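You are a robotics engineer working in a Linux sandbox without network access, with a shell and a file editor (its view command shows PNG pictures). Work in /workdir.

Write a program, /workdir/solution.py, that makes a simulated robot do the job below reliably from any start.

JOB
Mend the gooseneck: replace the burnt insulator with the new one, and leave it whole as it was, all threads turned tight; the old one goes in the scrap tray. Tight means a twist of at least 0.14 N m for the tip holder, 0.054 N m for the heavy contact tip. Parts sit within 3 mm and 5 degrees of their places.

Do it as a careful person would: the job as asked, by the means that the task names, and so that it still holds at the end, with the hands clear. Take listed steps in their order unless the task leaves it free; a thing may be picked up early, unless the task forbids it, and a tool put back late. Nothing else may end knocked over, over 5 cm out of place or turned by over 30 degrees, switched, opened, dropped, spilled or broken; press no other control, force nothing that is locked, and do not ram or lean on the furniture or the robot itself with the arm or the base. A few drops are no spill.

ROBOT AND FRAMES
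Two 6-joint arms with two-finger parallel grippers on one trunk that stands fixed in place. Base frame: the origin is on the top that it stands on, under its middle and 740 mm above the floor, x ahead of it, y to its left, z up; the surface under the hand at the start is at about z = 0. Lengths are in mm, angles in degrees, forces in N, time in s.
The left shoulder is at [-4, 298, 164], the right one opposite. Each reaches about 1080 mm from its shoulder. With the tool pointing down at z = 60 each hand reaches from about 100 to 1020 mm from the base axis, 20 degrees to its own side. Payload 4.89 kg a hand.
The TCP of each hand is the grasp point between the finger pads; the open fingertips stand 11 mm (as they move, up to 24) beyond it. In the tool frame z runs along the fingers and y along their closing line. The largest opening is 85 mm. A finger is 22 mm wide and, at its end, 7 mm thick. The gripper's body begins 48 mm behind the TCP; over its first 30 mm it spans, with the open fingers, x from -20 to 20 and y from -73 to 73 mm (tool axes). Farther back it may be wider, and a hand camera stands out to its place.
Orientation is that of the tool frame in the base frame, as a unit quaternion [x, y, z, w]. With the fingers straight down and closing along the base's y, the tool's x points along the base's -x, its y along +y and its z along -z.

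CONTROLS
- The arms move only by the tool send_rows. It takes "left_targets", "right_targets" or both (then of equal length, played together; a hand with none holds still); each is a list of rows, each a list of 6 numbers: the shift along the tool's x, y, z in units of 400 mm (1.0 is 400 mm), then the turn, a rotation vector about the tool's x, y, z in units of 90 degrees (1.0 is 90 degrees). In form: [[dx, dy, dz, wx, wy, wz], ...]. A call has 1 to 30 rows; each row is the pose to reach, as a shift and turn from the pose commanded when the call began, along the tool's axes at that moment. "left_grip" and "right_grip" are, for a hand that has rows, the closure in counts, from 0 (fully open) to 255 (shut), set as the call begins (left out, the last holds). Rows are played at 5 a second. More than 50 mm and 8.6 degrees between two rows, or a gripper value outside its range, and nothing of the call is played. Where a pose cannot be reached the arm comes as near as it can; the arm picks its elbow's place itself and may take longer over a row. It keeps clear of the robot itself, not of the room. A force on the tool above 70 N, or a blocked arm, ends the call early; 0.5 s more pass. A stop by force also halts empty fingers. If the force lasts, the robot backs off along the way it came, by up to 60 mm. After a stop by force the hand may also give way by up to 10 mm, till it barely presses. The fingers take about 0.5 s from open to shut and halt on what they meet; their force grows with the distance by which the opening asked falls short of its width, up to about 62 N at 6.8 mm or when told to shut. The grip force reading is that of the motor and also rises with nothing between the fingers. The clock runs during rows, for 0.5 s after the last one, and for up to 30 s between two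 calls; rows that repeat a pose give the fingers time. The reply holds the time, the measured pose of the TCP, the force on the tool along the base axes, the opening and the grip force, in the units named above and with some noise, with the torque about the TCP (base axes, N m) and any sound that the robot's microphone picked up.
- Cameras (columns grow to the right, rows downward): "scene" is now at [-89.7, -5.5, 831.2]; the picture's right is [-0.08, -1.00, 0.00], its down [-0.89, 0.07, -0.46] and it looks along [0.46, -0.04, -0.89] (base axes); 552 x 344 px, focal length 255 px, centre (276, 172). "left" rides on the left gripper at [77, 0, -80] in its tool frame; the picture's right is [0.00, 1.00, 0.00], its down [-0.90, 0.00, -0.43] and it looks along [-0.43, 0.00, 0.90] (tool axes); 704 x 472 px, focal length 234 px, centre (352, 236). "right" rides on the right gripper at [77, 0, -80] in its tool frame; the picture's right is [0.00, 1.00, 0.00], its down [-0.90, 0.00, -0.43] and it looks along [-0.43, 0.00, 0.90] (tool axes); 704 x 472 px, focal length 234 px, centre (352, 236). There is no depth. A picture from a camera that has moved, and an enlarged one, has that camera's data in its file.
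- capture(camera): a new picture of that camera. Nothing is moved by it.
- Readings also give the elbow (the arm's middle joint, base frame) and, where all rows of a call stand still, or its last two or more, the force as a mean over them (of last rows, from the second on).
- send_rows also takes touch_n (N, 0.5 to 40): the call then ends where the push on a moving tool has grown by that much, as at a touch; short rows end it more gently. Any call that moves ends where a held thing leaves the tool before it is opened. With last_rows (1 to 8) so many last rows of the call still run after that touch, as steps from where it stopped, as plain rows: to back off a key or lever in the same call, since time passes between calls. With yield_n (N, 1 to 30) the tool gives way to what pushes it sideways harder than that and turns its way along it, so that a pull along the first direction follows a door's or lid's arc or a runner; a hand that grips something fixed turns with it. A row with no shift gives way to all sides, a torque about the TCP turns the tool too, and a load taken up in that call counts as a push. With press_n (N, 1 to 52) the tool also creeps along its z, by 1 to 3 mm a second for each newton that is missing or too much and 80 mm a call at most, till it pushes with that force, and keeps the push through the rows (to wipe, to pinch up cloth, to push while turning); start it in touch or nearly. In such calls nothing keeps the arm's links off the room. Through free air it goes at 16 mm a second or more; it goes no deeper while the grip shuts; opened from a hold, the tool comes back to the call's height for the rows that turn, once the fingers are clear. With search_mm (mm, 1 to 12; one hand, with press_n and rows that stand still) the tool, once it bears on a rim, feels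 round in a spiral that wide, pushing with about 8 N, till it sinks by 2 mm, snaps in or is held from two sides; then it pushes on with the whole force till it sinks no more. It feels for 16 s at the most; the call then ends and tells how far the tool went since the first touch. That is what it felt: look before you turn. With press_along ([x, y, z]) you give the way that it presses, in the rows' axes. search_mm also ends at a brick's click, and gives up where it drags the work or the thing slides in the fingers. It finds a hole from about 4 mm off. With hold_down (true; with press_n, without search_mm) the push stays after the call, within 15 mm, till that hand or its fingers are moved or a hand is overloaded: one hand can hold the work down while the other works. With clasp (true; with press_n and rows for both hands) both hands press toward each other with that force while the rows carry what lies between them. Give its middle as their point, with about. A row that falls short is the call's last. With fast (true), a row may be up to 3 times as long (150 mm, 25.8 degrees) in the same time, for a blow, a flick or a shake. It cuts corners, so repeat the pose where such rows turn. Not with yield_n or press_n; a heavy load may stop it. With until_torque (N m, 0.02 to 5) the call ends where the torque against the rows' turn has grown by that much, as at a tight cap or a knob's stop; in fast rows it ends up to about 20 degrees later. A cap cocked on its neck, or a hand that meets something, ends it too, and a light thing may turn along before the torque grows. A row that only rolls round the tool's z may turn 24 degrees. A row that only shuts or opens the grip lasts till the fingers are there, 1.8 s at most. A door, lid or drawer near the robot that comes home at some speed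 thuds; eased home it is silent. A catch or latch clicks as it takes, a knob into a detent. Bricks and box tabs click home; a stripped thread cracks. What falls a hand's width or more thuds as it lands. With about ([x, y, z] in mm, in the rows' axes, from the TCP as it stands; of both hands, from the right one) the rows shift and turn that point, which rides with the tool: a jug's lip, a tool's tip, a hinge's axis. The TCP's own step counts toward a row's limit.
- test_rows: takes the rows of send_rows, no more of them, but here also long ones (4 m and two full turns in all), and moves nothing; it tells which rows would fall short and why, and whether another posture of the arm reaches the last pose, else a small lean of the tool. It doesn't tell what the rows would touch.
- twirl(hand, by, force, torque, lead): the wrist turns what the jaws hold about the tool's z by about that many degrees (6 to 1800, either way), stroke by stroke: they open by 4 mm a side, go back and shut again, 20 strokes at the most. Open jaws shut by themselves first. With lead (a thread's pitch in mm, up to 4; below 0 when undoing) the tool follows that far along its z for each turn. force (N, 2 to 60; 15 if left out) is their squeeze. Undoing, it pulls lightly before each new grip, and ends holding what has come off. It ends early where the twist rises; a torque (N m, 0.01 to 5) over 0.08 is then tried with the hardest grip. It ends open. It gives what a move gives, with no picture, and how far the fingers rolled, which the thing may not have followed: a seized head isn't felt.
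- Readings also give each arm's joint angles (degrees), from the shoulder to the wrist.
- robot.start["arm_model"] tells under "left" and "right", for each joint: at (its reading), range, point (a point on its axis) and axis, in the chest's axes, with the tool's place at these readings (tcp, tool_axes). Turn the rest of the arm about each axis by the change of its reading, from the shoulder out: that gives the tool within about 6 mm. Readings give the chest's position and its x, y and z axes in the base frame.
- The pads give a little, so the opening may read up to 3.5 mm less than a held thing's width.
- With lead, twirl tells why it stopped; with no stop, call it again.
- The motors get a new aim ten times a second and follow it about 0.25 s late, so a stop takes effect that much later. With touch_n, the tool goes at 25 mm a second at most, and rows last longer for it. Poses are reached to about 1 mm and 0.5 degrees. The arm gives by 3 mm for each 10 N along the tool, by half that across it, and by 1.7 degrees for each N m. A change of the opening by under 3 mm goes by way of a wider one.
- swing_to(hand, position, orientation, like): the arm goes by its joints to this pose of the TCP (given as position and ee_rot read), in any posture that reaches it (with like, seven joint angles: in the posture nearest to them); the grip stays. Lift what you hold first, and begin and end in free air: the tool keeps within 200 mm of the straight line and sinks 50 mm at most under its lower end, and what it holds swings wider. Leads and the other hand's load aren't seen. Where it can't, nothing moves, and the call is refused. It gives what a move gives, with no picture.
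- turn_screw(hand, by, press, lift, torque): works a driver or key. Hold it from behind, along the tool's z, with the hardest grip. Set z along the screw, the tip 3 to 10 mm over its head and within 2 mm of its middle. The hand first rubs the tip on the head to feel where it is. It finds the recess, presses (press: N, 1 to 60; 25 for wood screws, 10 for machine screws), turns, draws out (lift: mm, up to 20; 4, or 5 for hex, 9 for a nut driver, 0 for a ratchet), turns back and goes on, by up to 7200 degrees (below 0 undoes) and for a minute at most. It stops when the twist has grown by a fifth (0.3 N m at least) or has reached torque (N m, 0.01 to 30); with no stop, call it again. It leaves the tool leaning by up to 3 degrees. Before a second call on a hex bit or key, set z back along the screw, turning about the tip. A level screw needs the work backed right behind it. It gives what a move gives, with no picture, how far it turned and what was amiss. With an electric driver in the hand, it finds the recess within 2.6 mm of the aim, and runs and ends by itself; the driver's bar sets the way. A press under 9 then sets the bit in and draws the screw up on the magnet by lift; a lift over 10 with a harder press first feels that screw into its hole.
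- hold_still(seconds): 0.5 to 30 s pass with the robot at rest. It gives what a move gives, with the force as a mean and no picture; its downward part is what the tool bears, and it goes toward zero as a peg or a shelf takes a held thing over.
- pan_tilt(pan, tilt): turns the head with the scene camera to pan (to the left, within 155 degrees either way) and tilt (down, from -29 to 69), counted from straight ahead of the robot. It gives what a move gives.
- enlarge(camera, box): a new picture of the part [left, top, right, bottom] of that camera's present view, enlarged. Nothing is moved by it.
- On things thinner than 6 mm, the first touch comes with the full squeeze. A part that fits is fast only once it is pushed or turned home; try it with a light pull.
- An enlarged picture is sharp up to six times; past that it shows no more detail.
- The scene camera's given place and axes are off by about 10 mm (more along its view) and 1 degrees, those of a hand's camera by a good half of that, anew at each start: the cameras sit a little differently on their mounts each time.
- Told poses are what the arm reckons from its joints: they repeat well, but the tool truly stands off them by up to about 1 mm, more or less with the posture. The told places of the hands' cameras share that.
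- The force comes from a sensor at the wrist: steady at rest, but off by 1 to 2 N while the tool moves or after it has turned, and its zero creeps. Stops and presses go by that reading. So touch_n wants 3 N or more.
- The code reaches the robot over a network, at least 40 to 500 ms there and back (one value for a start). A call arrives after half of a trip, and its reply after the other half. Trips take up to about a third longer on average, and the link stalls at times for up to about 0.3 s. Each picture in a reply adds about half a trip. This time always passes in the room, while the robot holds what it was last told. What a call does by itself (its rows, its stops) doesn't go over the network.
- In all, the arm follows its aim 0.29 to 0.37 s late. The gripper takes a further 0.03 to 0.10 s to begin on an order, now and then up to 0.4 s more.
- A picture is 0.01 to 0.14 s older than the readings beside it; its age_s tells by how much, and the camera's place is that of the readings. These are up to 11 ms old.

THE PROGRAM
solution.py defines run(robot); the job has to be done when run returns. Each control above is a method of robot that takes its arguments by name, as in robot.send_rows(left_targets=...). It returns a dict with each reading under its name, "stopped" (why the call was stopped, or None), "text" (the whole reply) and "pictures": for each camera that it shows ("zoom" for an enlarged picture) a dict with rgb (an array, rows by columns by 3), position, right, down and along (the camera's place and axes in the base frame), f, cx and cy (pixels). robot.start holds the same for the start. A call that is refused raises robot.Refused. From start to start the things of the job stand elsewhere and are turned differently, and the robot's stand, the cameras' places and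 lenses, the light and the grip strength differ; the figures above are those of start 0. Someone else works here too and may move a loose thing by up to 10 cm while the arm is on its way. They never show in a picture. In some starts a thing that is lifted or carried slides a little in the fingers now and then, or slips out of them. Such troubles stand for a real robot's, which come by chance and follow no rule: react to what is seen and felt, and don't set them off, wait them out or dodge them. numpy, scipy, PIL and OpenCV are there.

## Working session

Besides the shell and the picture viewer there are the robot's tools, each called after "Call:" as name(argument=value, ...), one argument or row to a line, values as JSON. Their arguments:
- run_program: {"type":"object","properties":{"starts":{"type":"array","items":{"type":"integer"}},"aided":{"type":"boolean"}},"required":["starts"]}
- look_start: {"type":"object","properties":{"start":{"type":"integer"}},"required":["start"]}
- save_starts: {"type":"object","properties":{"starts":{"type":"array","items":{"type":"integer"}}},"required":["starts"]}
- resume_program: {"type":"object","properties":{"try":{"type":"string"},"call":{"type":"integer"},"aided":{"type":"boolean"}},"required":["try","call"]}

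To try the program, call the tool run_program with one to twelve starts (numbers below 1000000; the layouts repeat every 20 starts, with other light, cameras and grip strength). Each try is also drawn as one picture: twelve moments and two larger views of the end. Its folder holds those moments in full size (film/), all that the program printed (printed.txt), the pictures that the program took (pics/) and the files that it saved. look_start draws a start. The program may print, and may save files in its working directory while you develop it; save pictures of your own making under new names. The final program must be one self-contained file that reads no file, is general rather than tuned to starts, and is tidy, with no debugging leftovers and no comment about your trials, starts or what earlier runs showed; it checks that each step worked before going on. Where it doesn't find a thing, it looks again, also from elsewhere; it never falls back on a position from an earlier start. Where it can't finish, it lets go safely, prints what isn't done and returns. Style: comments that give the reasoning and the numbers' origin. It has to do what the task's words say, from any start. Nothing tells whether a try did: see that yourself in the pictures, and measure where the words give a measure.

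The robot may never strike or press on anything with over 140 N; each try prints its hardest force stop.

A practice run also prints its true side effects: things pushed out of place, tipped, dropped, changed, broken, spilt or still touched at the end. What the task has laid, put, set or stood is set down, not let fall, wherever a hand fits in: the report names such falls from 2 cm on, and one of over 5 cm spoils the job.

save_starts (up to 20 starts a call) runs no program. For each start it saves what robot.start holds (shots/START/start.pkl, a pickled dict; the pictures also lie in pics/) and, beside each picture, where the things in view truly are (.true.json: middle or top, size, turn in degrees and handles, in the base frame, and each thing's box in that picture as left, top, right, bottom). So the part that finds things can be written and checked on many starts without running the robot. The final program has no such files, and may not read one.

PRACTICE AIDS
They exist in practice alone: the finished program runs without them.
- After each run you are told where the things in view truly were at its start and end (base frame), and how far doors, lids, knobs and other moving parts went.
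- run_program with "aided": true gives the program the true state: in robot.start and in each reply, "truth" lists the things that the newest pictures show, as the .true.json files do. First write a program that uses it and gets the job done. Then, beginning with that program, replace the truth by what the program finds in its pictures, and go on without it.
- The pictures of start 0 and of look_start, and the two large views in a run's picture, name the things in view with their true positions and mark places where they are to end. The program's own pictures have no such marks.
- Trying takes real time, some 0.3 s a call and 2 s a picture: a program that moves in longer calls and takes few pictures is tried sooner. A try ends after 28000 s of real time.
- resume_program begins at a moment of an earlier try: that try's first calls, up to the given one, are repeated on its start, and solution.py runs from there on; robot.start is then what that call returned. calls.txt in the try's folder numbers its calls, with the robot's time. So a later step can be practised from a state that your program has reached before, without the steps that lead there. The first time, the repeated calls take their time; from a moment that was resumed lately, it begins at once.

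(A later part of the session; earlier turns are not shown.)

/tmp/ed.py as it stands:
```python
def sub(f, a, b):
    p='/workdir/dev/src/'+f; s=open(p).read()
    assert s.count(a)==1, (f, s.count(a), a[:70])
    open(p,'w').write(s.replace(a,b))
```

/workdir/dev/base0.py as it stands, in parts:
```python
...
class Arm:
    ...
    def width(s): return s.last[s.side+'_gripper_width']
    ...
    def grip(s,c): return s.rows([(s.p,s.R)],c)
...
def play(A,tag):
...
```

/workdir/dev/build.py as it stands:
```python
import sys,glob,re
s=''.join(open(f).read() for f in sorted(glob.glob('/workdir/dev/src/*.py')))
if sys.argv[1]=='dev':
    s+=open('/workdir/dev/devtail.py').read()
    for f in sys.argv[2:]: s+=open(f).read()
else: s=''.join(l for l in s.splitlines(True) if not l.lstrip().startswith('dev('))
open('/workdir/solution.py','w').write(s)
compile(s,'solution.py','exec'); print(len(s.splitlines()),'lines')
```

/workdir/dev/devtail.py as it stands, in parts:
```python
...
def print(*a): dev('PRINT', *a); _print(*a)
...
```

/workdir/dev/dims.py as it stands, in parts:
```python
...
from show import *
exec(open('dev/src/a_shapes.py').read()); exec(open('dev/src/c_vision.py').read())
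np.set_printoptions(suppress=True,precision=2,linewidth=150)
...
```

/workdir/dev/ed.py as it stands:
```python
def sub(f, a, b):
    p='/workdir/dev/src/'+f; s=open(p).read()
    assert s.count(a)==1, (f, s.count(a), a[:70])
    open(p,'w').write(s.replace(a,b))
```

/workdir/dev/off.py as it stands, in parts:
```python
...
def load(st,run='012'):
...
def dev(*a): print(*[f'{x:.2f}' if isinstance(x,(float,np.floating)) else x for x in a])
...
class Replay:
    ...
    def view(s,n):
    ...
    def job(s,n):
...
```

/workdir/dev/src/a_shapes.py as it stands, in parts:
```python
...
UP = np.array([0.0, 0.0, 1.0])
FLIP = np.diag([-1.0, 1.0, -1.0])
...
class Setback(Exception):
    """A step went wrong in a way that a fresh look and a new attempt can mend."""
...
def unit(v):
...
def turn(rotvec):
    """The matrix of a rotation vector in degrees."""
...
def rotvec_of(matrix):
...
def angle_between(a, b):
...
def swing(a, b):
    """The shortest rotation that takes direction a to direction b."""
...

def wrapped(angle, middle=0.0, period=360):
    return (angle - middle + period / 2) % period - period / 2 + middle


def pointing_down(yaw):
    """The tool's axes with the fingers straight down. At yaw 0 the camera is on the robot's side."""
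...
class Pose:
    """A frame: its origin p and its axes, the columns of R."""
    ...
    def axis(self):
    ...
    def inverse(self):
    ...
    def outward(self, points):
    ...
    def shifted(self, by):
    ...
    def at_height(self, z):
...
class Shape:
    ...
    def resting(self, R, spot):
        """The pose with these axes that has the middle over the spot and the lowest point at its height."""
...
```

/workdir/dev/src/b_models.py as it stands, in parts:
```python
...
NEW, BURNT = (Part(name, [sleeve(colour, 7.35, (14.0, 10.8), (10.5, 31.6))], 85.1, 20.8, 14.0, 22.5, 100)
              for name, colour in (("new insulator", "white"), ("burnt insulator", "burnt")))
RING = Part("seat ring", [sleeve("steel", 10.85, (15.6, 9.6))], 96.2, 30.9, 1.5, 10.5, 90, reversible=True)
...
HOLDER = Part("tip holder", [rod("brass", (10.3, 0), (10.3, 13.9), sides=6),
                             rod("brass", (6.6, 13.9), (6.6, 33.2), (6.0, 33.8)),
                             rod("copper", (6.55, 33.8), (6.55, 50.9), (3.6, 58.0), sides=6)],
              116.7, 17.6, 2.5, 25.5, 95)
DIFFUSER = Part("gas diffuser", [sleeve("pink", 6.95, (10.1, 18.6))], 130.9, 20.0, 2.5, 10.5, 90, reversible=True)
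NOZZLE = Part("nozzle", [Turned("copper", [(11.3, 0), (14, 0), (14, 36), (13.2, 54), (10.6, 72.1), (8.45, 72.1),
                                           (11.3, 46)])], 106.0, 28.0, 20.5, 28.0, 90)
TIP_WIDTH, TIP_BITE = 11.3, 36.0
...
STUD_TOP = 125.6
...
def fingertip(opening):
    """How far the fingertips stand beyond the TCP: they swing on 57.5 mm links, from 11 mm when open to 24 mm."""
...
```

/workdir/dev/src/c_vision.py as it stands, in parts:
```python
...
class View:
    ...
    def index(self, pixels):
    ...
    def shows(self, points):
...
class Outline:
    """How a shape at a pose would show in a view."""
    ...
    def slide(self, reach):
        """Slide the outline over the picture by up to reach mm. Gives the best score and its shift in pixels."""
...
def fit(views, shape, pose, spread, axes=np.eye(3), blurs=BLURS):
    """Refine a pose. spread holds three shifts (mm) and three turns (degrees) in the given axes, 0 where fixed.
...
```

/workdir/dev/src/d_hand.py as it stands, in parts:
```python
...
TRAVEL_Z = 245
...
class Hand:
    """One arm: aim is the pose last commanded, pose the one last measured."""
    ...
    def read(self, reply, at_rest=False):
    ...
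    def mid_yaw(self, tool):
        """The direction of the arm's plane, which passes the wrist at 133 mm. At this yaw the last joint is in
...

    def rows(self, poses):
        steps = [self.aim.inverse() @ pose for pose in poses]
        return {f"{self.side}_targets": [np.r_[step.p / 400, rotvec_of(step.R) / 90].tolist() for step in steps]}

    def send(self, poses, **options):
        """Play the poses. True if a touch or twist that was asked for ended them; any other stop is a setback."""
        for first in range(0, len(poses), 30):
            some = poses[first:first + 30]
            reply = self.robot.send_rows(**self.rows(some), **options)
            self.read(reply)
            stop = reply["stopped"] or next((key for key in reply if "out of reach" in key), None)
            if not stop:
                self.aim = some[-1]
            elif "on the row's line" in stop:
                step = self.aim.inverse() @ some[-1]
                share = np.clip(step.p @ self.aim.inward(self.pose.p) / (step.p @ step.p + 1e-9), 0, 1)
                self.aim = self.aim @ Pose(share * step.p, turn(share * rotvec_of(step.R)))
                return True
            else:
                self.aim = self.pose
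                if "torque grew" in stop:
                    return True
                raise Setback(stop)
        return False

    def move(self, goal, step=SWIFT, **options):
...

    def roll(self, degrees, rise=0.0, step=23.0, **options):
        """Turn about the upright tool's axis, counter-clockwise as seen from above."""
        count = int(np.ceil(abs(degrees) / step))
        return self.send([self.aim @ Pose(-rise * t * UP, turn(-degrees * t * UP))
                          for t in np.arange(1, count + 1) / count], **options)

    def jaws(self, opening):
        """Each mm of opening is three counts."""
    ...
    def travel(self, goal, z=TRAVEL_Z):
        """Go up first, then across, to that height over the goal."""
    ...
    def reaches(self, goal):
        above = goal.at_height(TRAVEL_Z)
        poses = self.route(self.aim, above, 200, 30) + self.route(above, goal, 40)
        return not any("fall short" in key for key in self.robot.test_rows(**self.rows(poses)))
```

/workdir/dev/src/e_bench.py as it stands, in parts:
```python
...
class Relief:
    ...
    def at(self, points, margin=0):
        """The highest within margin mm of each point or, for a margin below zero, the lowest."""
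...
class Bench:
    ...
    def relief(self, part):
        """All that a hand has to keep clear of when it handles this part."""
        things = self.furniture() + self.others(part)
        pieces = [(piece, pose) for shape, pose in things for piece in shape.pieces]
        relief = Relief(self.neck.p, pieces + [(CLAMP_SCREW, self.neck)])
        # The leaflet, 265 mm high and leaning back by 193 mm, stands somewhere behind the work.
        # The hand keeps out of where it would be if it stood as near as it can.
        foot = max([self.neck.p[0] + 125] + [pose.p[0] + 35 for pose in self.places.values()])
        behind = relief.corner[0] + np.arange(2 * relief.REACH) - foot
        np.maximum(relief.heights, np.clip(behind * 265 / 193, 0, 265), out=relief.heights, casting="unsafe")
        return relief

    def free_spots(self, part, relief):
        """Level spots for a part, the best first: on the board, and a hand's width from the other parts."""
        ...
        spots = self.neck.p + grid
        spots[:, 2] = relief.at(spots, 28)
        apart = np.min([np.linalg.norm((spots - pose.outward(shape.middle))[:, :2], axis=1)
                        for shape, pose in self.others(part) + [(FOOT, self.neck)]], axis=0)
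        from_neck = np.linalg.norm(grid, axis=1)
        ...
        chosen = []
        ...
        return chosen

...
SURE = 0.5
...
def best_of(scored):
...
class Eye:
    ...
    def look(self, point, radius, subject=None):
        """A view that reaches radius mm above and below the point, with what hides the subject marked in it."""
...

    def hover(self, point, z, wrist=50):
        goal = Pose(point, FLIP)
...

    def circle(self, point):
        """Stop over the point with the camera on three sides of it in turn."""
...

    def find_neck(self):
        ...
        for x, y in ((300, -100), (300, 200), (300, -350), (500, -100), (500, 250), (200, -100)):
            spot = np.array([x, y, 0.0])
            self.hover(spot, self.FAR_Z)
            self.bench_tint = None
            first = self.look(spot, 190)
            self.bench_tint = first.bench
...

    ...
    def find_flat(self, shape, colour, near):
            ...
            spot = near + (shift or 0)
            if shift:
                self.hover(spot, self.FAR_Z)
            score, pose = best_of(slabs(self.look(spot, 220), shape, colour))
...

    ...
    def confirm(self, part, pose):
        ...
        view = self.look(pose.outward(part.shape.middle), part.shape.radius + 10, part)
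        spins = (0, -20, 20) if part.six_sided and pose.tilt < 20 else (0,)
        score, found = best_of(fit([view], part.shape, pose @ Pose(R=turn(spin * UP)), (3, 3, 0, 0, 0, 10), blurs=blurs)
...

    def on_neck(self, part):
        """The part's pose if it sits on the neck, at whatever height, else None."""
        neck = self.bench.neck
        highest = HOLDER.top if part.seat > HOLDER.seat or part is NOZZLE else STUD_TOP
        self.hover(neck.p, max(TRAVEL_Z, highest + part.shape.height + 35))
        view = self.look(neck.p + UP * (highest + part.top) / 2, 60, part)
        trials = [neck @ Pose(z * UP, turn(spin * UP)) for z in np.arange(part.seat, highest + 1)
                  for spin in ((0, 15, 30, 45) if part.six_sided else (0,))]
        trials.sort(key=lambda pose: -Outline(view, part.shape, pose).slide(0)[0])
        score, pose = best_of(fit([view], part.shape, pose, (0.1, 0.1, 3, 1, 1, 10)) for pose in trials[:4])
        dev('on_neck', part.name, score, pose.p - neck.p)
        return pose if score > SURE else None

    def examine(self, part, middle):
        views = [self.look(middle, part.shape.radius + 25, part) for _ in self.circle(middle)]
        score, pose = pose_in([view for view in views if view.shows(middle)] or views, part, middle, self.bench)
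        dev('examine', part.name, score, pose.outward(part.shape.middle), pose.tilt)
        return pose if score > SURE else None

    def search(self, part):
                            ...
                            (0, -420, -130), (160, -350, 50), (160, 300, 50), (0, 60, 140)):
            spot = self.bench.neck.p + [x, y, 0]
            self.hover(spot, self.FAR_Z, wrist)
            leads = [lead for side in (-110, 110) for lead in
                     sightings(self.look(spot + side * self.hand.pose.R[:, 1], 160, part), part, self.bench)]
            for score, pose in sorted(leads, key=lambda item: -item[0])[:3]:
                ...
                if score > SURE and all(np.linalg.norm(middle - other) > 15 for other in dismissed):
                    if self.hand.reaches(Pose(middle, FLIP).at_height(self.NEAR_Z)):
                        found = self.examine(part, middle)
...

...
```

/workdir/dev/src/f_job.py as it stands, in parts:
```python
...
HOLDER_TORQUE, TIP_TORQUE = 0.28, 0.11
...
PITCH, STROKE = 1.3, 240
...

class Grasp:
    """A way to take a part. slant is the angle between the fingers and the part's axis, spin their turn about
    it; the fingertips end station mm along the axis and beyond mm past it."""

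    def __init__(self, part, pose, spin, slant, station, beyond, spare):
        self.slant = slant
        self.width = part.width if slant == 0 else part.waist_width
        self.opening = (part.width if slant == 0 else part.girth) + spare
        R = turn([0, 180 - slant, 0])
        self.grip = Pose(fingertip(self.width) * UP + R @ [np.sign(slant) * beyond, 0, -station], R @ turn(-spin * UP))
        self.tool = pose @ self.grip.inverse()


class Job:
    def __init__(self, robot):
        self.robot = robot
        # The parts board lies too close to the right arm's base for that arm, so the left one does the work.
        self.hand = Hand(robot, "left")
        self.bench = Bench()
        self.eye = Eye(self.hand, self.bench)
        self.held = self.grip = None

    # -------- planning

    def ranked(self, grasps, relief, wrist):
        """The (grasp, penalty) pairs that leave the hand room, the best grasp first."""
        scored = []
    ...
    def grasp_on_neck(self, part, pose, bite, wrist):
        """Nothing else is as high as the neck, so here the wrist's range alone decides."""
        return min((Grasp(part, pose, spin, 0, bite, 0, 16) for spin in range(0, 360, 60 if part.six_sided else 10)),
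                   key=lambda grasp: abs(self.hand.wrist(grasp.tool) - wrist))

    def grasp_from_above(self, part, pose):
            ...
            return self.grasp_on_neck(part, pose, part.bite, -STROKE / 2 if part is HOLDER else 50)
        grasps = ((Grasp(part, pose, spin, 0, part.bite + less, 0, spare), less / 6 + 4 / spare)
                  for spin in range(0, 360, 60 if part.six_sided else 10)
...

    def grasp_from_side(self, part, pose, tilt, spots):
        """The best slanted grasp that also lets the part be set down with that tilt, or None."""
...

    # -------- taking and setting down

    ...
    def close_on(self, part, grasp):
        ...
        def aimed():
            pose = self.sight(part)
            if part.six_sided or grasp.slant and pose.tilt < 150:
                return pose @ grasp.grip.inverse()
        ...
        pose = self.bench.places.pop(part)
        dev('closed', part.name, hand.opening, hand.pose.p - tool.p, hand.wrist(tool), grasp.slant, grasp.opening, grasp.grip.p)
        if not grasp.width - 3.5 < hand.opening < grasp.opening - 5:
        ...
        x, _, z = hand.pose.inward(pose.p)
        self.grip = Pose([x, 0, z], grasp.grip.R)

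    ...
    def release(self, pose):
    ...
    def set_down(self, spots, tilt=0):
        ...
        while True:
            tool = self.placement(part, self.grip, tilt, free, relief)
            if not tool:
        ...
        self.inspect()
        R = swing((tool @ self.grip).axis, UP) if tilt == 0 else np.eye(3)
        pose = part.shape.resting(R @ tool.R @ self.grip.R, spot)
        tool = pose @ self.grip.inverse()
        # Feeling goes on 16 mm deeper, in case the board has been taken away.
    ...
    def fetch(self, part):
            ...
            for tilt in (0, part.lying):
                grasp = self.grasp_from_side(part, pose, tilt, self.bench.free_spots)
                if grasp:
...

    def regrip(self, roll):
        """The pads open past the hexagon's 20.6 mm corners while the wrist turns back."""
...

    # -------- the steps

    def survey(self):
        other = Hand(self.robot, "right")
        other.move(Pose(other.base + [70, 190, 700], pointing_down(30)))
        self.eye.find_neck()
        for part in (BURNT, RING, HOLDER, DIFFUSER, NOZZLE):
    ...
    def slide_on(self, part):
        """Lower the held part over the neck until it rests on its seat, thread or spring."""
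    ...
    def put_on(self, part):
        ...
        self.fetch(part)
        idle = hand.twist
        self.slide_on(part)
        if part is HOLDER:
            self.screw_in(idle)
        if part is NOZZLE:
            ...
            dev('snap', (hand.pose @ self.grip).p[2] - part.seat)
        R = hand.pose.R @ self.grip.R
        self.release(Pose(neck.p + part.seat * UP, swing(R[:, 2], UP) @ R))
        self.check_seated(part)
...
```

View /workdir/pics/a.png

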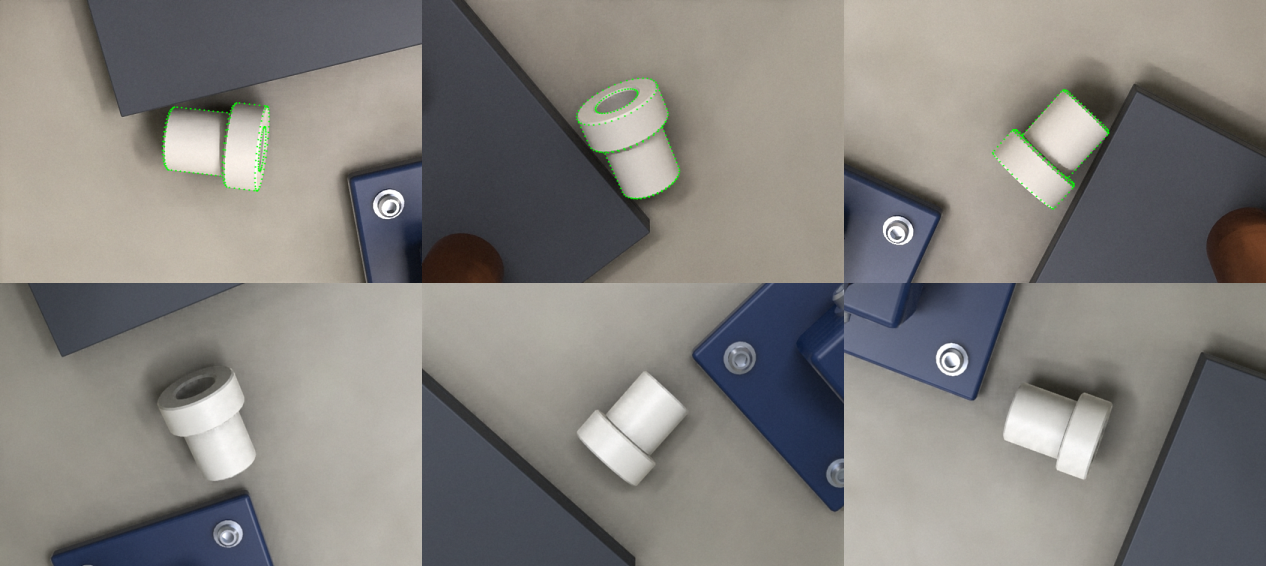

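```bash
cd /workdir && python - <<'E'
exec(open('/workdir/dev/ed.py').read())
def between(f,a,b,new):
    p='/workdir/dev/src/'+f; s=open(p).read(); i=s.index(a); k=s.index(b,i); open(p,'w').write(s[:i]+new+s[k:])
open('/workdir/dev/ed.py','a').write('''def between(f,a,b,new):
    p='/workdir/dev/src/'+f; s=open(p).read(); i=s.index(a); k=s.index(b,i); open(p,'w').write(s[:i]+new+s[k:])
''')
between('d_hand.py','    def rows(','    def send(','''    def rows(self, poses):
        rows, last = [], np.zeros(3)
        for pose in poses:
            step = self.aim.inverse() @ pose
            rotvec = rotvec_of(step.R)
            # Past half a turn the rotation vector has to go on growing rather than flip over.
            last = min(rotvec, rotvec - 360 * unit(rotvec), key=lambda v: np.linalg.norm(v - last))
            rows.append(np.r_[step.p / 400, last / 90].tolist())
        return {f"{self.side}_targets": rows}

''')
sub('d_hand.py','''        above = goal.at_height(TRAVEL_Z)
''','''        above = goal.at_height(max(goal.p[2], TRAVEL_Z))
''')
between('e_bench.py','    def hover(','    def circle(','''    def over(self, point, z, wrist=50):
        return Pose(point, pointing_down(self.hand.mid_yaw(Pose(point, FLIP)) + wrist)).at_height(z)

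    def hover(self, point, z, wrist=50):
        self.hand.travel(self.over(point, z, wrist), z)

''')
sub('e_bench.py','''            spot = np.array([x, y, 0.0])
            self.hover''','''            spot = np.array([x, y, 0.0])
            if not self.hand.reaches(self.over(spot, self.FAR_Z)):
                continue
            self.hover''')
sub('e_bench.py','''            if shift:
''','''            if shift and self.hand.reaches(self.over(spot, self.FAR_Z)):
''')
sub('e_bench.py','''            spot = self.bench.neck.p + [x, y, 0]
''','''            spot = self.bench.neck.p + [x, y, 0]
            if not self.hand.reaches(self.over(spot, self.FAR_Z, wrist)):
                continue
''')
sub('e_bench.py','''self.hand.reaches(Pose(middle, FLIP).at_height(self.NEAR_Z))''','''self.hand.reaches(self.over(middle, self.NEAR_Z))''')
sub('e_bench.py','''        spins = (0, -20, 20) if''','''        if view.shows(Outline(view, part.shape, pose).points).mean() < 0.5:
            # Behind the neck it can be neither measured nor missed; the fingers will tell.
            return pose
        spins = (0, -20, 20) if''')
between('e_bench.py','    def on_neck(','    def examine(','''    def on_neck(self, part):
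        """The part's pose if it sits on the neck, at whatever height, else None. Views from opposite sides tell
        its height from its play."""
        neck = self.bench.neck
        highest = HOLDER.top if part in (DIFFUSER, NOZZLE) else STUD_TOP
        views = []
        for wrist in (-60, 100):
            self.hover(neck.p, max(TRAVEL_Z, highest + part.shape.height + 35), wrist)
            views.append(self.look(neck.p + UP * (highest + part.top) / 2, 60, part))
        trials = [neck @ Pose(z * UP, turn(spin * UP)) for z in np.arange(part.seat, highest + 1)
                  for spin in ((0, 15, 30, 45) if part.six_sided else (0,))]
        trials.sort(key=lambda pose: -sum(Outline(view, part.shape, pose).slide(0)[0] for view in views))
        score, pose = best_of(fit(views, part.shape, pose, (1, 1, 3, 2, 2, 10)) for pose in trials[:4])
        dev('on_neck', part.name, score, pose.p - neck.p - part.seat * UP, pose.tilt)
        return pose if score > SURE else None

''')
sub('e_bench.py','''        dev('examine', part.name, score, pose.outward(part.shape.middle), pose.tilt)
        return pose if score > SURE else None
''','''        dev('examine', part.name, score, pose.outward(part.shape.middle), pose.tilt)
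        return pose if score > SURE and -3 < pose.outward(part.shape.points)[:, 2].min() < 45 else None
''')
sub('e_bench.py','''        apart = np.min([np.linalg.norm((spots - pose.outward(shape.middle))[:, :2], axis=1)
''','''        # A lying part leaves the hand no choice of direction, so it gets 50 mm more.
        apart = np.min([np.linalg.norm((spots - pose.outward(shape.middle))[:, :2], axis=1) - 50 * (pose.tilt > 40)
''')
sub('e_bench.py','''[pose.p[0] + 35 for pose in self.places.values()]''','''[pose.p[0] + 20 for pose in self.places.values()]''')
between('f_job.py','class Grasp:','class Job:','''class Grasp:
    """A way to take a part. grip is the part's pose in the tool's frame; the jaws close from opening to width."""

    def __init__(self, pose, R, pinched, beyond, width, opening):
        """The fingertips end beyond mm past the pinched point of the part."""
        self.grip = Pose((fingertip(width) - beyond) * UP - R @ pinched, R)
        self.tool, self.width, self.opening = pose @ self.grip.inverse(), width, opening

    @classmethod
    def along(cls, part, pose, spin, bite, spare=16):
        return cls(pose, FLIP @ turn(-spin * UP), bite * UP, 0, part.width, part.width + spare)

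    @classmethod
    def across(cls, part, pose, spin, slant, depth):
        """slant is the angle between the fingers and the part's axis; the fingertips end depth mm past the axis."""
        spun = turn((pose.upper_side + spin) * UP)
        return cls(pose, turn([0, 180 - slant, 0]) @ spun.T, spun @ [-np.sign(slant) * depth, 0, part.waist], 0,
                   part.waist_width, part.girth + 8)

    @classmethod
    def by_ends(cls, part, pose, side, depth):
        R = turn(side * 90 * UP) @ turn([0, 90, 0]) @ turn(-pose.upper_side * UP)
        return cls(pose, R, part.shape.middle, depth, part.shape.height, part.shape.height + 10)


''')
sub('f_job.py','''        self.hand = Hand(robot, "left")
''','''        self.hand, self.idle_hand = Hand(robot, "left"), Hand(robot, "right")
''')
sub('f_job.py','''        other = Hand(self.robot, "right")
        other.move(Pose(other.base + [70, 190, 700], pointing_down(30)))
''','''        # Folded up over its base, the right arm has its shoulder turned back and its hand above the left arm.
        self.idle_hand.move(Pose(self.idle_hand.base + [70, 190, 700], pointing_down(30)))
''')
sub('f_job.py','Grasp(part, pose, spin, 0, bite, 0, 16)','Grasp.along(part, pose, spin, bite)')
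sub('f_job.py','Grasp(part, pose, spin, 0, part.bite + less, 0, spare)','Grasp.along(part, pose, spin, part.bite + less, spare)')
between('f_job.py','    def grasp_from_side(','    # -------- taking','''    def grasp_from_side(self, part, pose, tilt):
        """The best grasp from the side that also lets the part be set down with that tilt, or None.
        One that has rolled against something can only be taken by its ends."""
        relief = self.bench.relief(part)
        leans = {slant: max(abs(slant - pose.tilt), abs(slant - tilt)) for slant in range(30, 160, 5)}
        grasps = [(Grasp.across(part, pose, spin, side * slant, depth), lean / 30 - depth / 3)
                  for spin in range(0, 360, 30) for side in (1, -1) for depth in (6, 4, 2, 0)
                  for slant, lean in leans.items() if lean <= 65]
        if tilt:
            grasps += [(Grasp.by_ends(part, pose, side, depth), 1 - depth / 3) for side in (1, -1) for depth in (6, 3, 0)]
        free = self.bench.free_spots(part, relief)
        return next((grasp for grasp in self.ranked(grasps, relief, 0)[:40] if self.hand.reaches(grasp.tool)
                     and self.placement(part, grasp.grip, grasp.width, tilt, free, relief)), None)

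    def placement(self, part, grip, width, tilt, spots, relief):
        """The tool's pose that sets the part down with that tilt on the first spot with room for it, or None."""
        def fits(tool):
            points = self.hand.points(tool, round(width) + 14, round(width))
            return abs(self.hand.wrist(tool)) < 150 and (points[:, 2] > relief.at(points, 10) - 1).all()

        def roomy(spot):
            for yaw in (0, -90, 90, 180, -45, 45, -135, 135):
                pose = part.shape.resting(tilted(pointing_down(yaw) @ grip.R, tilt), spot)
                tools = [pose @ grip.inverse()]
                if tilt:
                    # A part is laid down only to be stood up later, so there has to be room for that grasp too.
                    tools.append(Grasp.across(part, pose, 0, 60, 0).tool)
                if all(map(fits, tools)):
                    yield tools

        options = itertools.islice((tools for spot in spots for tools in itertools.islice(roomy(spot), 3)), 30)
        return next((tools[0] for tools in options if all(map(self.hand.reaches, tools))), None)

''')
sub('a_shapes.py','''def wrapped(''','''def tilted(R, tilt):
    """These axes, turned the shortest way until z is that far from upright."""
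    return turn(unit(np.cross(R[:, 2], UP)) * (angle_between(R[:, 2], UP) - tilt)) @ R


def wrapped(''')
sub('f_job.py','''if part.six_sided or grasp.slant and pose.tilt < 150:''','''if part.six_sided or 40 < pose.tilt < 150:''')
sub('f_job.py','''hand.wrist(tool), grasp.slant, grasp.opening''','''hand.wrist(tool), grasp.grip.axis, 180 - tool.tilt, grasp.opening''')
sub('f_job.py','''Pose([x, 0, z], grasp.grip.R)''','''Pose([x, grasp.grip.p[1], z], grasp.grip.R)''')
sub('f_job.py','''self.placement(part, self.grip, tilt, free, relief)''','''self.placement(part, self.grip, hand.opening, tilt, free, relief)''')
sub('f_job.py','''        R = swing((tool @ self.grip).axis, UP) if tilt == 0 else np.eye(3)
        pose = part.shape.resting(R @ tool.R @ self.grip.R, spot)
''','''        pose = part.shape.resting(tilted(tool.R @ self.grip.R, tilt), spot)
''')
sub('f_job.py','''self.grasp_from_side(part, pose, tilt, self.bench.free_spots)''','''self.grasp_from_side(part, pose, tilt)''')
between('f_job.py','    def regrip(','    # -------- the steps','''    def regrip(self, wrist):
        """Turn the wrist back to about that angle, with the pads open past the hexagon's 20.6 mm corners."""
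        hand = self.hand
        sixths = round((wrist - hand.wrist(hand.aim)) / 60)
        if sixths:
            hand.jaws(27)
            hand.roll(60 * sixths)
            hand.jaws(0)
        if abs(hand.opening - HOLDER.width) > 3.5:
            raise Setback("the fingers have lost the tip holder")

    def unscrew(self):
        hand = self.hand
        for _ in range(10):
            # While the thread holds, the arm gives instead of the holder coming along: 2.5 mm make 8 N.
            start, height = hand.aim, hand.pose.p[2]
            hand.move(start.shifted(2.5 * UP))
            dev('pull', hand.pose.p[2] - height, hand.pose.p - hand.aim.p)
            if hand.pose.p[2] - height > 1.5 and hand.aim.p[2] - hand.pose.p[2] < 1.5:
                return
            hand.move(start)
            self.regrip(-STROKE / 2)
            hand.roll(STROKE, PITCH)
        raise Setback("the tip holder does not come off")

    def tighten(self, torque, step):
        """Shut the open jaws and turn on by small steps, 24 degrees at most; True once the twist is there.
        The sensor's zero shifts by up to 0.0015 N m for each degree of the wrist, so it is taken right here."""
        hand = self.hand
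        idle = hand.twist
        hand.jaws(0)
        for _ in range(int(24 / step)):
            hand.roll(-step)
            dev('tighten', hand.twist - idle, hand.wrist(hand.pose), hand.opening)
            if hand.twist - idle > torque:
                return True
        return False

    def screw_in(self):
        """Run the holder down its three turns of thread, the last third of a turn slowly, and tighten it."""
        hand = self.hand
        self.held = None
        for _ in range(4):
            binds = hand.roll(-STROKE, PITCH, 15, until_torque=0.6)
            dev('stroke', binds, (hand.pose @ self.grip).p[2] - HOLDER.seat, hand.pose.p - hand.aim.p, hand.twist)
            self.regrip(STROKE / 2)
            if binds:
                break
        for _ in range(40):
            # Running down takes 0.04 N m; on the seat the twist grows by 0.03 N m a degree.
            if hand.roll(-30, PITCH, 4, until_torque=0.15):
                dev('seated', (hand.pose @ self.grip).p[2] - HOLDER.seat, hand.twist, hand.wrist(hand.aim))
                hand.jaws(27)
                if self.tighten(HOLDER_TORQUE, 2):
                    self.held = HOLDER
                    return
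            if hand.wrist(hand.aim) < -110:
                self.regrip(STROKE / 2)
        raise Setback("the tip holder's thread has not caught")

''')
sub('d_hand.py','''    def roll(self, degrees, rise=0.0, step=23.0, **options):
        """Turn about the upright tool's axis, counter-clockwise as seen from above."""
        count = int(np.ceil(abs(degrees) / step))
        return self.send([self.aim @ Pose(-rise * t * UP, turn(-degrees * t * UP))
                          for t in np.arange(1, count + 1) / count], **options)''','''    def roll(self, degrees, pitch=0.0, step=23.0, **options):
        """Turn about the upright tool's axis, counter-clockwise as seen from above, along a thread of that pitch."""
        count = int(np.ceil(abs(degrees) / step))
        return self.send([self.aim @ Pose(-pitch * angle / 360 * UP, turn(-angle * UP))
                          for angle in np.linspace(0, degrees, count + 1)[1:]], **options)''')
sub('f_job.py','''        idle = hand.twist
        self.slide_on(part)
        if part is HOLDER:
            self.screw_in(idle)''','''        self.slide_on(part)
        if part is HOLDER:
            self.screw_in()''')
sub('f_job.py','''        R = hand.pose.R @ self.grip.R
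        self.release(Pose(neck.p + part.seat * UP, swing(R[:, 2], UP) @ R))''','''        self.release(Pose(neck.p + part.seat * UP, tilted(hand.pose.R @ self.grip.R, 0)))''')
between('f_job.py','''        idle = hand.twist
        hand.jaws(0)
        dev('tip\'''','''            raise Setback("the contact tip is not''','''        # The tip is stiff on its seat, 0.2 N m a degree, hence the small steps.
        if not self.tighten(TIP_TORQUE, 0.6) or abs(hand.opening - TIP_WIDTH) > 3:
''')
sub('f_job.py','HOLDER_TORQUE, TIP_TORQUE = 0.28, 0.11','HOLDER_TORQUE, TIP_TORQUE = 0.28, 0.12')
sub('f_job.py','PITCH, STROKE = 1.3, 240','PITCH, STROKE = 1.4, 240')
sub('f_job.py','advances 1.3 mm','advances 1.4 mm')
sub('f_job.py','''        down = pointing_down(hand.mid_yaw(Pose(neck.p, FLIP)) + (STROKE / 2 if part is HOLDER else 50))

        def carrying(z):
            R = swing(down @ self.grip.axis, UP) @ down
            return Pose(neck.p + z * UP - R @ self.grip.p, R)
''','''        down = self.eye.over(neck.p, entry, STROKE / 2 if part is HOLDER else 50).R

        def carrying(z):
            return Pose(neck.p + z * UP, tilted(down @ self.grip.R, 0)) @ self.grip.inverse()
''')
sub('e_bench.py','''Pose(floor, swing(pose.axis, UP) @ pose.R)''','''Pose(floor, tilted(pose.R, 0))''')
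E
python dev/build.py dev; cat > dev/t4.py <<'E'
exec(open('/workdir/dev/off.py').read())
for st,board in((19,(275.5,-250.2)),(12,(222,-281))):
    r=Replay(f'015_start{st}'); j=r.job(38); b=j.bench
    b.tray=Pose(b.neck.p+[0,140,0],turn(90*UP)); b.board=Pose([*board,0])
    j.hand.reaches=lambda t:True
    p=Pose(*pickle.load(open(f'dev/p{st}.pkl','rb'))); b.places={NEW:p}
    for part in (NOZZLE,DIFFUSER,HOLDER,RING):
        b.places[part]=Pose(b.free_spots(part,b.relief(part))[0]); print(part.name,b.places[part].p)
    for tilt in (0,100):
        t=time.time(); g=j.grasp_from_side(NEW,p,tilt); print(tilt,time.time()-t,g and (g.width,g.tool.p,g.tool.tilt,g.grip.axis,g.grip.p))
    rel=b.relief(NEW); t=j.placement(NEW,g.grip,g.width,100,b.free_spots(NEW,rel),rel); p=t@g.grip; b.places[NEW]=p; print(t.p,t.tilt,p.p,p.axis)
    g=j.grasp_from_side(NEW,p,0); print(g and (g.width,g.tool.p,g.tool.tilt,g.grip.axis,g.grip.p))
    t=j.placement(NEW,g.grip,g.width,0,b.free_spots(NEW,rel),rel); print(t.p,t.axis,(t@g.grip).p,(t@g.grip).axis)
E
python dev/t4.py
```

```text
1541 lines
nozzle [ 220.24 -220.01   13.  ]
gas diffuser [ 270.24 -280.01   13.  ]
tip holder [340.24 -50.01   0.  ]
seat ring [340.24  19.99   0.  ]
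0 0.7438397407531738 None
100 1.1519215106964111 NoneTraceback (most recent call last):
  File "/workdir/dev/t4.py", line 11, in <module>
    rel=b.relief(NEW); t=j.placement(NEW,g.grip,g.width,100,b.free_spots(NEW,rel),rel); p=t@g.grip; b.places[NEW]=p; print(t.p,t.tilt,p.p,p.axis)
                                         ^^^^^^
AttributeError: 'NoneType' object has no attribute 'grip'
```

```bash
cd /workdir && python - <<'E'
exec(open('/workdir/dev/ed.py').read())
between('f_job.py','class Grasp:','class Job:','''class Grasp:
    """A way to take a part. grip is the part's pose in the tool's frame, with the fingertips ending at the
    pinched point of it; the jaws close from opening to width."""

    def __init__(self, pose, R, spin, pinched, width, opening):
        self.grip = Pose(fingertip(width) * UP - R @ pinched, R @ turn(-spin * UP))
        self.tool, self.width, self.opening = pose @ self.grip.inverse(), width, opening

    @classmethod
    def along(cls, part, pose, spin, bite, spare=16):
        return cls(pose, FLIP, spin, [0, 0, bite], part.width, part.width + spare)

    @classmethod
    def across(cls, part, pose, spin, slant, depth):
        """slant is the angle between the fingers and the part's axis; the fingertips end depth mm past the axis."""
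        return cls(pose, turn([0, 180 - slant, 0]), pose.upper_side + spin, [-np.sign(slant) * depth, 0, part.waist],
                   part.waist_width, part.girth + 8)

    @classmethod
    def by_ends(cls, part, pose, side, aside, depth):
        length = part.shape.height
        return cls(pose, turn(side * 90 * UP) @ turn([0, 90, 0]), pose.upper_side, [-depth, aside, length / 2],
                   length, length + 10)


''')
sub('f_job.py','''            grasps += [(Grasp.by_ends(part, pose, side, depth), 1 - depth / 3) for side in (1, -1) for depth in (6, 3, 0)]
''','''            grasps += [(Grasp.by_ends(part, pose, side, aside, depth), 1 + (abs(aside) - depth) / 3)
                       for side in (1, -1) for aside in (0, -4, 4, -8, 8) for depth in (6, 3, 0, -3)]
''')
E
python dev/build.py dev; python dev/t4.py
```

```text
1542 lines
nozzle [ 220.24 -220.01   13.  ]
gas diffuser [ 270.24 -280.01   13.  ]
tip holder [340.24 -50.01   0.  ]
seat ring [340.24  19.99   0.  ]
0 0.5999331474304199 None
100 1.2252695560455322 (np.float64(31.6), array([ 338.67, -168.11,   39.53]), np.float64(169.3124507425583), array([0., 1., 0.]), array([ -8.  , -15.8 ,  26.61]))
[ 322.24 -245.39   52.13] 170.00000000001 [ 330.24 -265.57   28.67] [-0.    0.98 -0.17]
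(20.8, array([ 330.24, -230.16,   40.74]), np.float64(145.00000000001), array([ 0.91,  0.  , -0.42]), array([-22.08,   0.  ,  30.19]))
[ 300.24 -238.04   45.77] [-0.    0.91 -0.42] [ 300.24 -220.01   13.  ] [0. 0. 1.]
nozzle [ 270.06 -299.93   13.  ]
gas diffuser [ 200.06 -279.93   13.  ]
tip holder [390.06 -59.93   0.  ]
seat ring [ 390.06 -139.93    0.  ]
0 0.6304996013641357 None
100 1.430192232131958 (20.8, array([ 264.11, -173.04,   30.02]), np.float64(179.92741715677946), array([-0.98,  0.  ,  0.17]), array([21.12,  0.  , 14.49]))
[ 386.13 -333.86   30.14] 180.0 [ 401.06 -318.93   15.65] [-0.7  -0.7  -0.17]
(20.8, array([ 376.03, -343.96,   27.71]), np.float64(145.00000000000003), array([ 0.91,  0.  , -0.42]), array([-22.08,   0.  ,  30.19]))
[372.03  70.07  32.77] [ 0.91 -0.   -0.42] [390.06  70.07   0.  ] [ 0. -0.  1.]
```

Call:
run_program(
  starts=[5,12,17,19],
  aided=true,
)

```text
start 5: the program ran to its end; ended at 599 s after 408 calls; force stops 0; side effects: none; picture: runs/016_start5/film.png
truly, at the start (base frame, mm): new insulator middle [303.0, -9.0, 24.0], turned -96.0 degrees; nozzle seat ring middle [300.0, -50.0, 101.0], turned -90.0 degrees; heavy contact tip middle [300.0, -50.0, 159.0], turned -90.0 degrees; long nozzle middle [300.0, -50.0, 142.0], turned -90.0 degrees; burnt insulator middle [300.0, -50.0, 101.0], turned -90.0 degrees; neck scrap top [300.0, 90.0, 4.0], turned -90.0 degrees; leaflet middle [552.0, -163.0, 133.0], turned -92.0 degrees; knurled nut middle [500.0, 245.0, 8.0], turned -90.0 degrees; rubber spacer middle [445.0, 245.0, 6.0], turned -90.0 degrees; knurled nut middle [500.0, 300.0, 8.0], turned -90.0 degrees; parts board middle [325.0, -200.0, 7.0], turned -90.0 degrees; rubber spacer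 middle [445.0, 300.0, 6.0], turned -90.0 degrees; knurled nut middle [500.0, 355.0, 8.0], turned -90.0 degrees; rubber spacer middle [445.0, 355.0, 6.0], turned -90.0 degrees; knurled nut middle [500.0, 410.0, 8.0], turned -90.0 degrees
truly, at the end (base frame, mm): new insulator middle [300.0, -50.0, 101.0], turned 175.0 degrees; long nozzle middle [300.0, -50.0, 142.0], turned -88.0 degrees; burnt insulator middle [300.0, 89.0, 20.0], turned -90.0 degrees; neck scrap top [300.0, 90.0, 4.0], turned -90.0 degrees; scrap tray middle [300.0, 90.0, 13.0], turned -90.0 degrees; parts board middle [325.0, -200.0, 7.0], turned -90.0 degrees; leaflet middle [552.0, -163.0, 133.0], turned -92.0 degrees
The gooseneck is mended and the burnt insulator is in the scrap tray.

start 12: the program ran to its end; ended at 642 s after 487 calls; force stops 0; side effects: none; picture: runs/016_start12/film.png
truly, at the start (base frame, mm): new insulator middle [264.0, -179.0, 13.0], turned -174.0 degrees; long nozzle middle [300.0, -100.0, 142.0], turned -90.0 degrees; neck scrap top [300.0, 40.0, 4.0], turned -90.0 degrees; knurled nut middle [500.0, 195.0, 8.0], turned -90.0 degrees; leaflet middle [607.0, -190.0, 133.0], turned -93.0 degrees; rubber spacer middle [445.0, 195.0, 6.0], turned -90.0 degrees; knurled nut middle [500.0, 250.0, 8.0], turned -90.0 degrees; rubber spacer middle [445.0, 250.0, 6.0], turned -90.0 degrees; knurled nut middle [500.0, 305.0, 8.0], turned -90.0 degrees; rubber spacer middle [445.0, 305.0, 6.0], turned -90.0 degrees; scrap tray middle [300.0, 40.0, 13.0], turned -90.0 degrees; knurled nut middle [500.0, 360.0, 8.0], turned -90.0 degrees
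truly, at the end (base frame, mm): long nozzle middle [301.0, -100.0, 142.0], turned -82.0 degrees; burnt insulator middle [300.0, 38.0, 20.0], turned -90.0 degrees; neck scrap top [300.0, 40.0, 4.0], turned -90.0 degrees; scrap tray middle [300.0, 40.0, 13.0], turned -90.0 degrees; parts board middle [222.0, -281.0, 7.0], turned -88.0 degrees; leaflet middle [607.0, -190.0, 133.0], turned -93.0 degrees
The gooseneck is mended and the burnt insulator is in the scrap tray.

start 17: the program ran to its end; ended at 701 s after 437 calls; force stops 0; side effects: none; picture: runs/016_start17/film.png
truly, at the start (base frame, mm): new insulator middle [278.0, -139.0, 24.0], turned 51.0 degrees; long nozzle middle [250.0, -100.0, 142.0], turned -90.0 degrees; neck scrap top [250.0, 40.0, 4.0], turned -90.0 degrees; leaflet middle [526.0, -95.0, 133.0], turned -100.0 degrees; knurled nut middle [450.0, 195.0, 8.0], turned -90.0 degrees; knurled nut middle [450.0, 250.0, 8.0], turned -90.0 degrees; rubber spacer middle [395.0, 195.0, 6.0], turned -90.0 degrees; rubber spacer middle [395.0, 250.0, 6.0], turned -90.0 degrees; knurled nut middle [450.0, 305.0, 8.0], turned -90.0 degrees; rubber spacer middle [395.0, 305.0, 6.0], turned -90.0 degrees
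truly, at the end (base frame, mm): long nozzle middle [250.0, -100.0, 142.0], turned -75.0 degrees; burnt insulator middle [250.0, 39.0, 20.0], turned -79.0 degrees; neck scrap top [250.0, 40.0, 4.0], turned -90.0 degrees; scrap tray middle [250.0, 40.0, 13.0], turned -90.0 degrees; parts board middle [275.0, -250.0, 7.0], turned -90.0 degrees; leaflet middle [526.0, -95.0, 133.0], turned -100.0 degrees
The gooseneck is mended and the burnt insulator is in the scrap tray.

start 19: the program ran to its end; ended at 842 s after 687 calls; force stops 0; side effects: none; picture: runs/016_start19/film.png
truly, at the start (base frame, mm): new insulator middle [331.0, -174.0, 13.0], turned 70.0 degrees; nozzle seat ring middle [250.0, -100.0, 101.0], turned -90.0 degrees; long nozzle middle [250.0, -100.0, 142.0], turned -90.0 degrees; burnt insulator middle [250.0, -100.0, 101.0], turned -90.0 degrees; neck scrap top [250.0, 40.0, 4.0], turned -90.0 degrees; leaflet middle [545.0, -181.0, 133.0], turned -92.0 degrees
truly, at the end (base frame, mm): new insulator middle [250.0, -100.0, 101.0], turned -165.0 degrees; nozzle seat ring middle [250.0, -100.0, 101.0], turned -107.0 degrees; long nozzle middle [250.0, -100.0, 142.0], turned -76.0 degrees; burnt insulator middle [251.0, 40.0, 20.0], turned -79.0 degrees; neck scrap top [250.0, 40.0, 4.0], turned -90.0 degrees; scrap tray middle [250.0, 40.0, 13.0], turned -90.0 degrees; parts board middle [275.0, -250.0, 7.0], turned -90.0 degrees; leaflet middle [545.0, -181.0, 133.0], turned -92.0 degrees
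Setback: stopped in row 6 (left hand): the arm was blocked (forearm on something outside); the commanded pose is now the measured one
Setback: stopped in row 6 (left hand): the arm was blocked (forearm on something outside); the commanded pose is now the measured one
Setback: stopped in row 6 (left hand): the arm was blocked (forearm on something outside); the commanded pose is now the measured one
Setback: stopped in row 6 (left hand): the arm was blocked (forearm on something outside); the commanded pose is now the measured one
Setback: stopped in row 6 (left hand): the arm was blocked (forearm on something outside); the commanded pose is now the measured one
Setback: stopped in row 6 (left hand): the arm was blocked (forearm on something outside); the commanded pose is now the measured one
The gooseneck is mended and the burnt insulator is in the scrap tray.
```

```bash
cd /workdir && cut -c1-200 runs/016_start19/log.txt | sed -n '/STEP put on the new/,/STEP put on the seat/p'; cut -c1-200 runs/016_start12/log.txt | sed -n '/STEP put on the new/,/STEP put on the seat/p'; python - <<'E'
import pickle
s,R=pickle.load(open('runs/016_start19/replies.pkl','rb'))
for i,(k,kw,q) in enumerate(R):
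    if 'forearm' in (q.get('stopped') or ''): print(i+1,q['time'],q['left_position'],q['left_ee_rot'],q['left_contact_force'],q['left_joint angles'],q['left_elbow'])
E
ls runs/016_start19/film
```

```text
[209 292s] STEP put on the new insulator
[216 301s] confirm new insulator 0.85 [ 0.14 -0.08  0.  ]   T[331.0, -174.0, 13.0] 100
[221 307s] confirm new insulator 0.84 [0.04 0.54 0.  ]   T[331.0, -174.0, 13.0] 100
[223 310s] closed new insulator 31.60 [ 0.1  -0.4  -0.17] -57.00 [0. 1. 0.] 10.68 41.60 [ -8.   -15.8   26.61]
[230 319s] empty [ 330.2  -250.03   13.  ] 0
[234 324s] in_hand new insulator 0.78 0.78 [ 0.1   0.28  0.17 90.  ] [-0.04  0.28  0.34 90.  ]   T[330.0, -250.0, 55.0] 99
[236 328s] set new insulator [-0.31 -0.11  0.11] 170.01
[272 344s] confirm new insulator 0.79 [-2.53 -0.32  0.  ]   T[328.0, -250.0, 26.0] 100
[277 351s] confirm new insulator 0.61 [-0.07  0.3   0.  ]   T[328.0, -250.0, 26.0] 100
[279 353s] closed new insulator 20.30 [0.13 0.43 0.27] -43.05 [ 0.91  0.   -0.42] 35.00 36.00 [-22.08   0.    30.19]
[299 368s] empty [150.2  -70.03   0.  ] 0
[303 374s] in_hand new insulator 0.82 0.82 [ 0.26 -0.01  0.22 64.9 ] [ 0.24 -0.01  0.31 64.8 ]   T[150.0, -70.0, 46.0] 1
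[304 376s] PRINT Setback: stopped in row 6 (left hand): the arm was blocked (forearm on something outside); the commanded pose is now the measured one
[325 389s] empty [150.2  -70.03   0.  ] 0
[329 396s] in_hand new insulator 0.83 0.84 [ 0.28 -0.03  0.23 64.89] [ 0.17 -0.04  0.41 64.83]   T[150.0, -71.0, 46.0] 1
[330 399s] PRINT Setback: stopped in row 6 (left hand): the arm was blocked (forearm on something outside); the commanded pose is now the measured one
[351 410s] empty [150.2  -70.03   0.  ] 0
[355 416s] in_hand new insulator 0.83 0.84 [ 0.29 -0.    0.25 64.87] [ 0.15 -0.01  0.48 64.8 ]   T[149.0, -70.0, 45.0] 0
[356 419s] PRINT Setback: stopped in row 6 (left hand): the arm was blocked (forearm on something outside); the commanded pose is now the measured one
[377 430s] empty [150.2  -70.03   0.  ] 0
[381 437s] in_hand new insulator 0.80 0.81 [ 0.23 -0.01  0.26 64.89] [ 0.18 -0.01  0.39 64.81]   T[150.0, -70.0, 45.0] 1
[382 440s] PRINT Setback: stopped in row 6 (left hand): the arm was blocked (forearm on something outside); the commanded pose is now the measured one
[403 451s] empty [150.21 -70.03   0.  ] 0
[407 457s] in_hand new insulator 0.81 0.81 [ 0.23  0.    0.27 64.92] [ 0.13 -0.    0.43 64.88]   T[149.0, -70.0, 45.0] 1
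[408 460s] PRINT Setback: stopped in row 6 (left hand): the arm was blocked (forearm on something outside); the commanded pose is now the measured one
[429 472s] empty [150.22 -70.03   0.  ] 0
[433 479s] in_hand new insulator 0.81 0.82 [ 0.23  0.03  0.25 64.98] [ 0.09  0.02  0.56 64.82]   T[150.0, -71.0, 45.0] 1
[434 482s] PRINT Setback: stopped in row 6 (left hand): the arm was blocked (forearm on something outside); the commanded pose is now the measured one
[469 501s] empty [140.19 -40.03   0.  ] 0
[473 507s] in_hand new insulator 0.66 0.66 [-0.01  0.04  0.15 64.91] [-0.16  0.03  0.37 64.85]   T[140.0, -40.0, 46.0] 1
[475 511s] set new insulator [-0.52 -0.2   0.61] 115.10
[483 522s] confirm new insulator 0.78 [ 0.44 -0.09  0.  ]   T[140.0, -40.0, 16.0] 0
[488 528s] confirm new insulator 0.76 [-0.11  0.14  0.  ]   T[140.0, -40.0, 16.0] 0
[490 531s] closed new insulator 20.30 [ 0.   -0.22  0.52] 50.88 [ 0.  0. -1.] 0.00 36.80 [ 0.    0.   38.31]
[496 539s] in_hand new insulator 0.75 0.75 [-0.21  0.04 -0.39  0.01] [-0.1   0.05 -0.59  0.09]   T[250.0, -100.0, 167.0] 0
[499 543s] entry new insulator [-0.28 -0.02  2.12] [ 1.17  0.09 -0.65]
[500 545s] peck new insulator 30.22 [ -0.07  -0.14 115.32]
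[502 548s] peck new insulator 30.92 [  0.72   0.08 116.02]
[504 551s] peck new insulator 30.22 [ -0.2   -0.05 115.32]
[506 556s] peck new insulator 0.32 [ 0.12  0.28 85.42]
[515 571s] on_neck new insulator 0.78 [-0.    0.19  0.19] 0.09   T[250.0, -100.0, 101.0] 0
[515 571s] STEP put on the seat ring
[205 266s] STEP put on the new insulator
[212 275s] confirm new insulator 0.87 [ 0.   -0.01  0.  ]   T[264.0, -179.0, 13.0] 100
[217 281s] confirm new insulator 0.68 [-0.11 -0.15  0.  ]   T[264.0, -179.0, 13.0] 100
[219 283s] closed new insulator 26.80 [-0.73 -0.59  0.1 ] -23.56 [0.82 0.   0.57] 24.92 36.00 [-14.99   0.     6.49]
[226 293s] empty [220.05 -39.9    0.  ] 0
[230 298s] in_hand new insulator 0.74 0.72 [ -0.17  -0.03   0.13 124.92] [ -0.52  -0.05   0.69 124.86]   T[221.0, -40.0, 43.0] 99
[232 302s] set new insulator [ 0.32 -0.47 -0.27] 155.09
[252 313s] confirm new insulator 0.80 [-0.46 -0.27  0.  ]   T[220.0, -40.0, 13.0] 100
[257 319s] confirm new insulator 0.81 [ 0.06 -0.14  0.  ]   T[220.0, -40.0, 13.0] 100
[259 321s] closed new insulator 20.00 [-0.54  0.42 -0.34] 117.05 [ 0.91  0.   -0.42] 34.99 36.00 [-22.08   0.    30.19]
[276 332s] empty [ 210.05 -139.9     0.  ] 0
[280 338s] in_hand new insulator 0.81 0.81 [-0.09 -0.01  0.2  64.5 ] [-0.05 -0.01  0.34 64.18]   T[211.0, -140.0, 45.0] 1
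[282 342s] set new insulator [ 0.74 -0.29  0.95] 115.50
[290 353s] confirm new insulator 0.82 [0.47 0.45 0.  ]   T[211.0, -140.0, 16.0] 0
[295 358s] confirm new insulator 0.77 [-0.68 -0.37  0.  ]   T[211.0, -140.0, 16.0] 0
[297 361s] closed new insulator 20.90 [0.02 0.51 0.9 ] 49.15 [ 0.  0. -1.] 0.00 36.80 [ 0.    0.   38.31]
[303 368s] in_hand new insulator 0.77 0.76 [-0.04 -0.02 -0.42  0.06] [ 0.14 -0.01 -0.76  0.07]   T[300.0, -100.0, 166.0] 0
[306 371s] entry new insulator [0.24 0.7  1.82] [-0.14  0.06  0.  ]
[307 377s] peck new insulator 0.22 [ 0.34 -0.1  85.32]
[316 391s] on_neck new insulator 0.81 [ 0.43 -0.03  0.25] 0.08   T[300.0, -100.0, 101.0] 0
[316 391s] STEP put on the seat ring
304 376.5 [149.6, -51.2, 47.4] [-0.595, 0.597, -0.381, -0.381] [-0.2, -0.1, -0.3] [40.2, 52.3, 0.0, 152.3, 258.9, 46.0, 153.4] [312.1, 197.9, 423.9]
330 398.6 [149.8, -51.2, 47.1] [-0.596, 0.596, -0.38, -0.381] [-0.7, 0.1, 0.5] [40.2, 52.2, 0.0, 152.3, 258.7, 46.1, 153.4] [312.2, 198.0, 425.1]
356 418.9 [149.6, -50.9, 46.0] [-0.595, 0.598, -0.381, -0.378] [-1.5, -1.1, -0.6] [40.4, 52.3, 0.0, 152.4, 258.8, 46.5, 153.2] [311.0, 197.0, 424.0]
382 439.6 [149.7, -50.6, 47.0] [-0.596, 0.596, -0.381, -0.38] [-0.2, -0.5, 0.0] [40.2, 52.4, 0.0, 152.5, 259.1, 46.1, 153.5] [313.1, 198.0, 424.0]
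408 459.9 [149.5, -49.8, 46.4] [-0.596, 0.597, -0.381, -0.379] [-0.9, -0.4, -0.6] [40.1, 52.5, 0.0, 152.6, 259.1, 46.1, 153.2] [313.0, 198.1, 423.0]
434 481.8 [149.9, -49.6, 45.9] [-0.597, 0.597, -0.379, -0.38] [0.4, 0.0, -1.1] [39.9, 52.5, 0.0, 152.6, 258.8, 45.9, 153.1] [314.1, 198.0, 423.0]
00_0s.png
01_37s.png
02_77s.png
03_100s.png
04_139s.png
05_202s.png
06_280s.png
07_387s.png
08_531s.png
09_623s.png
10_731s.png
11_842s.png
```

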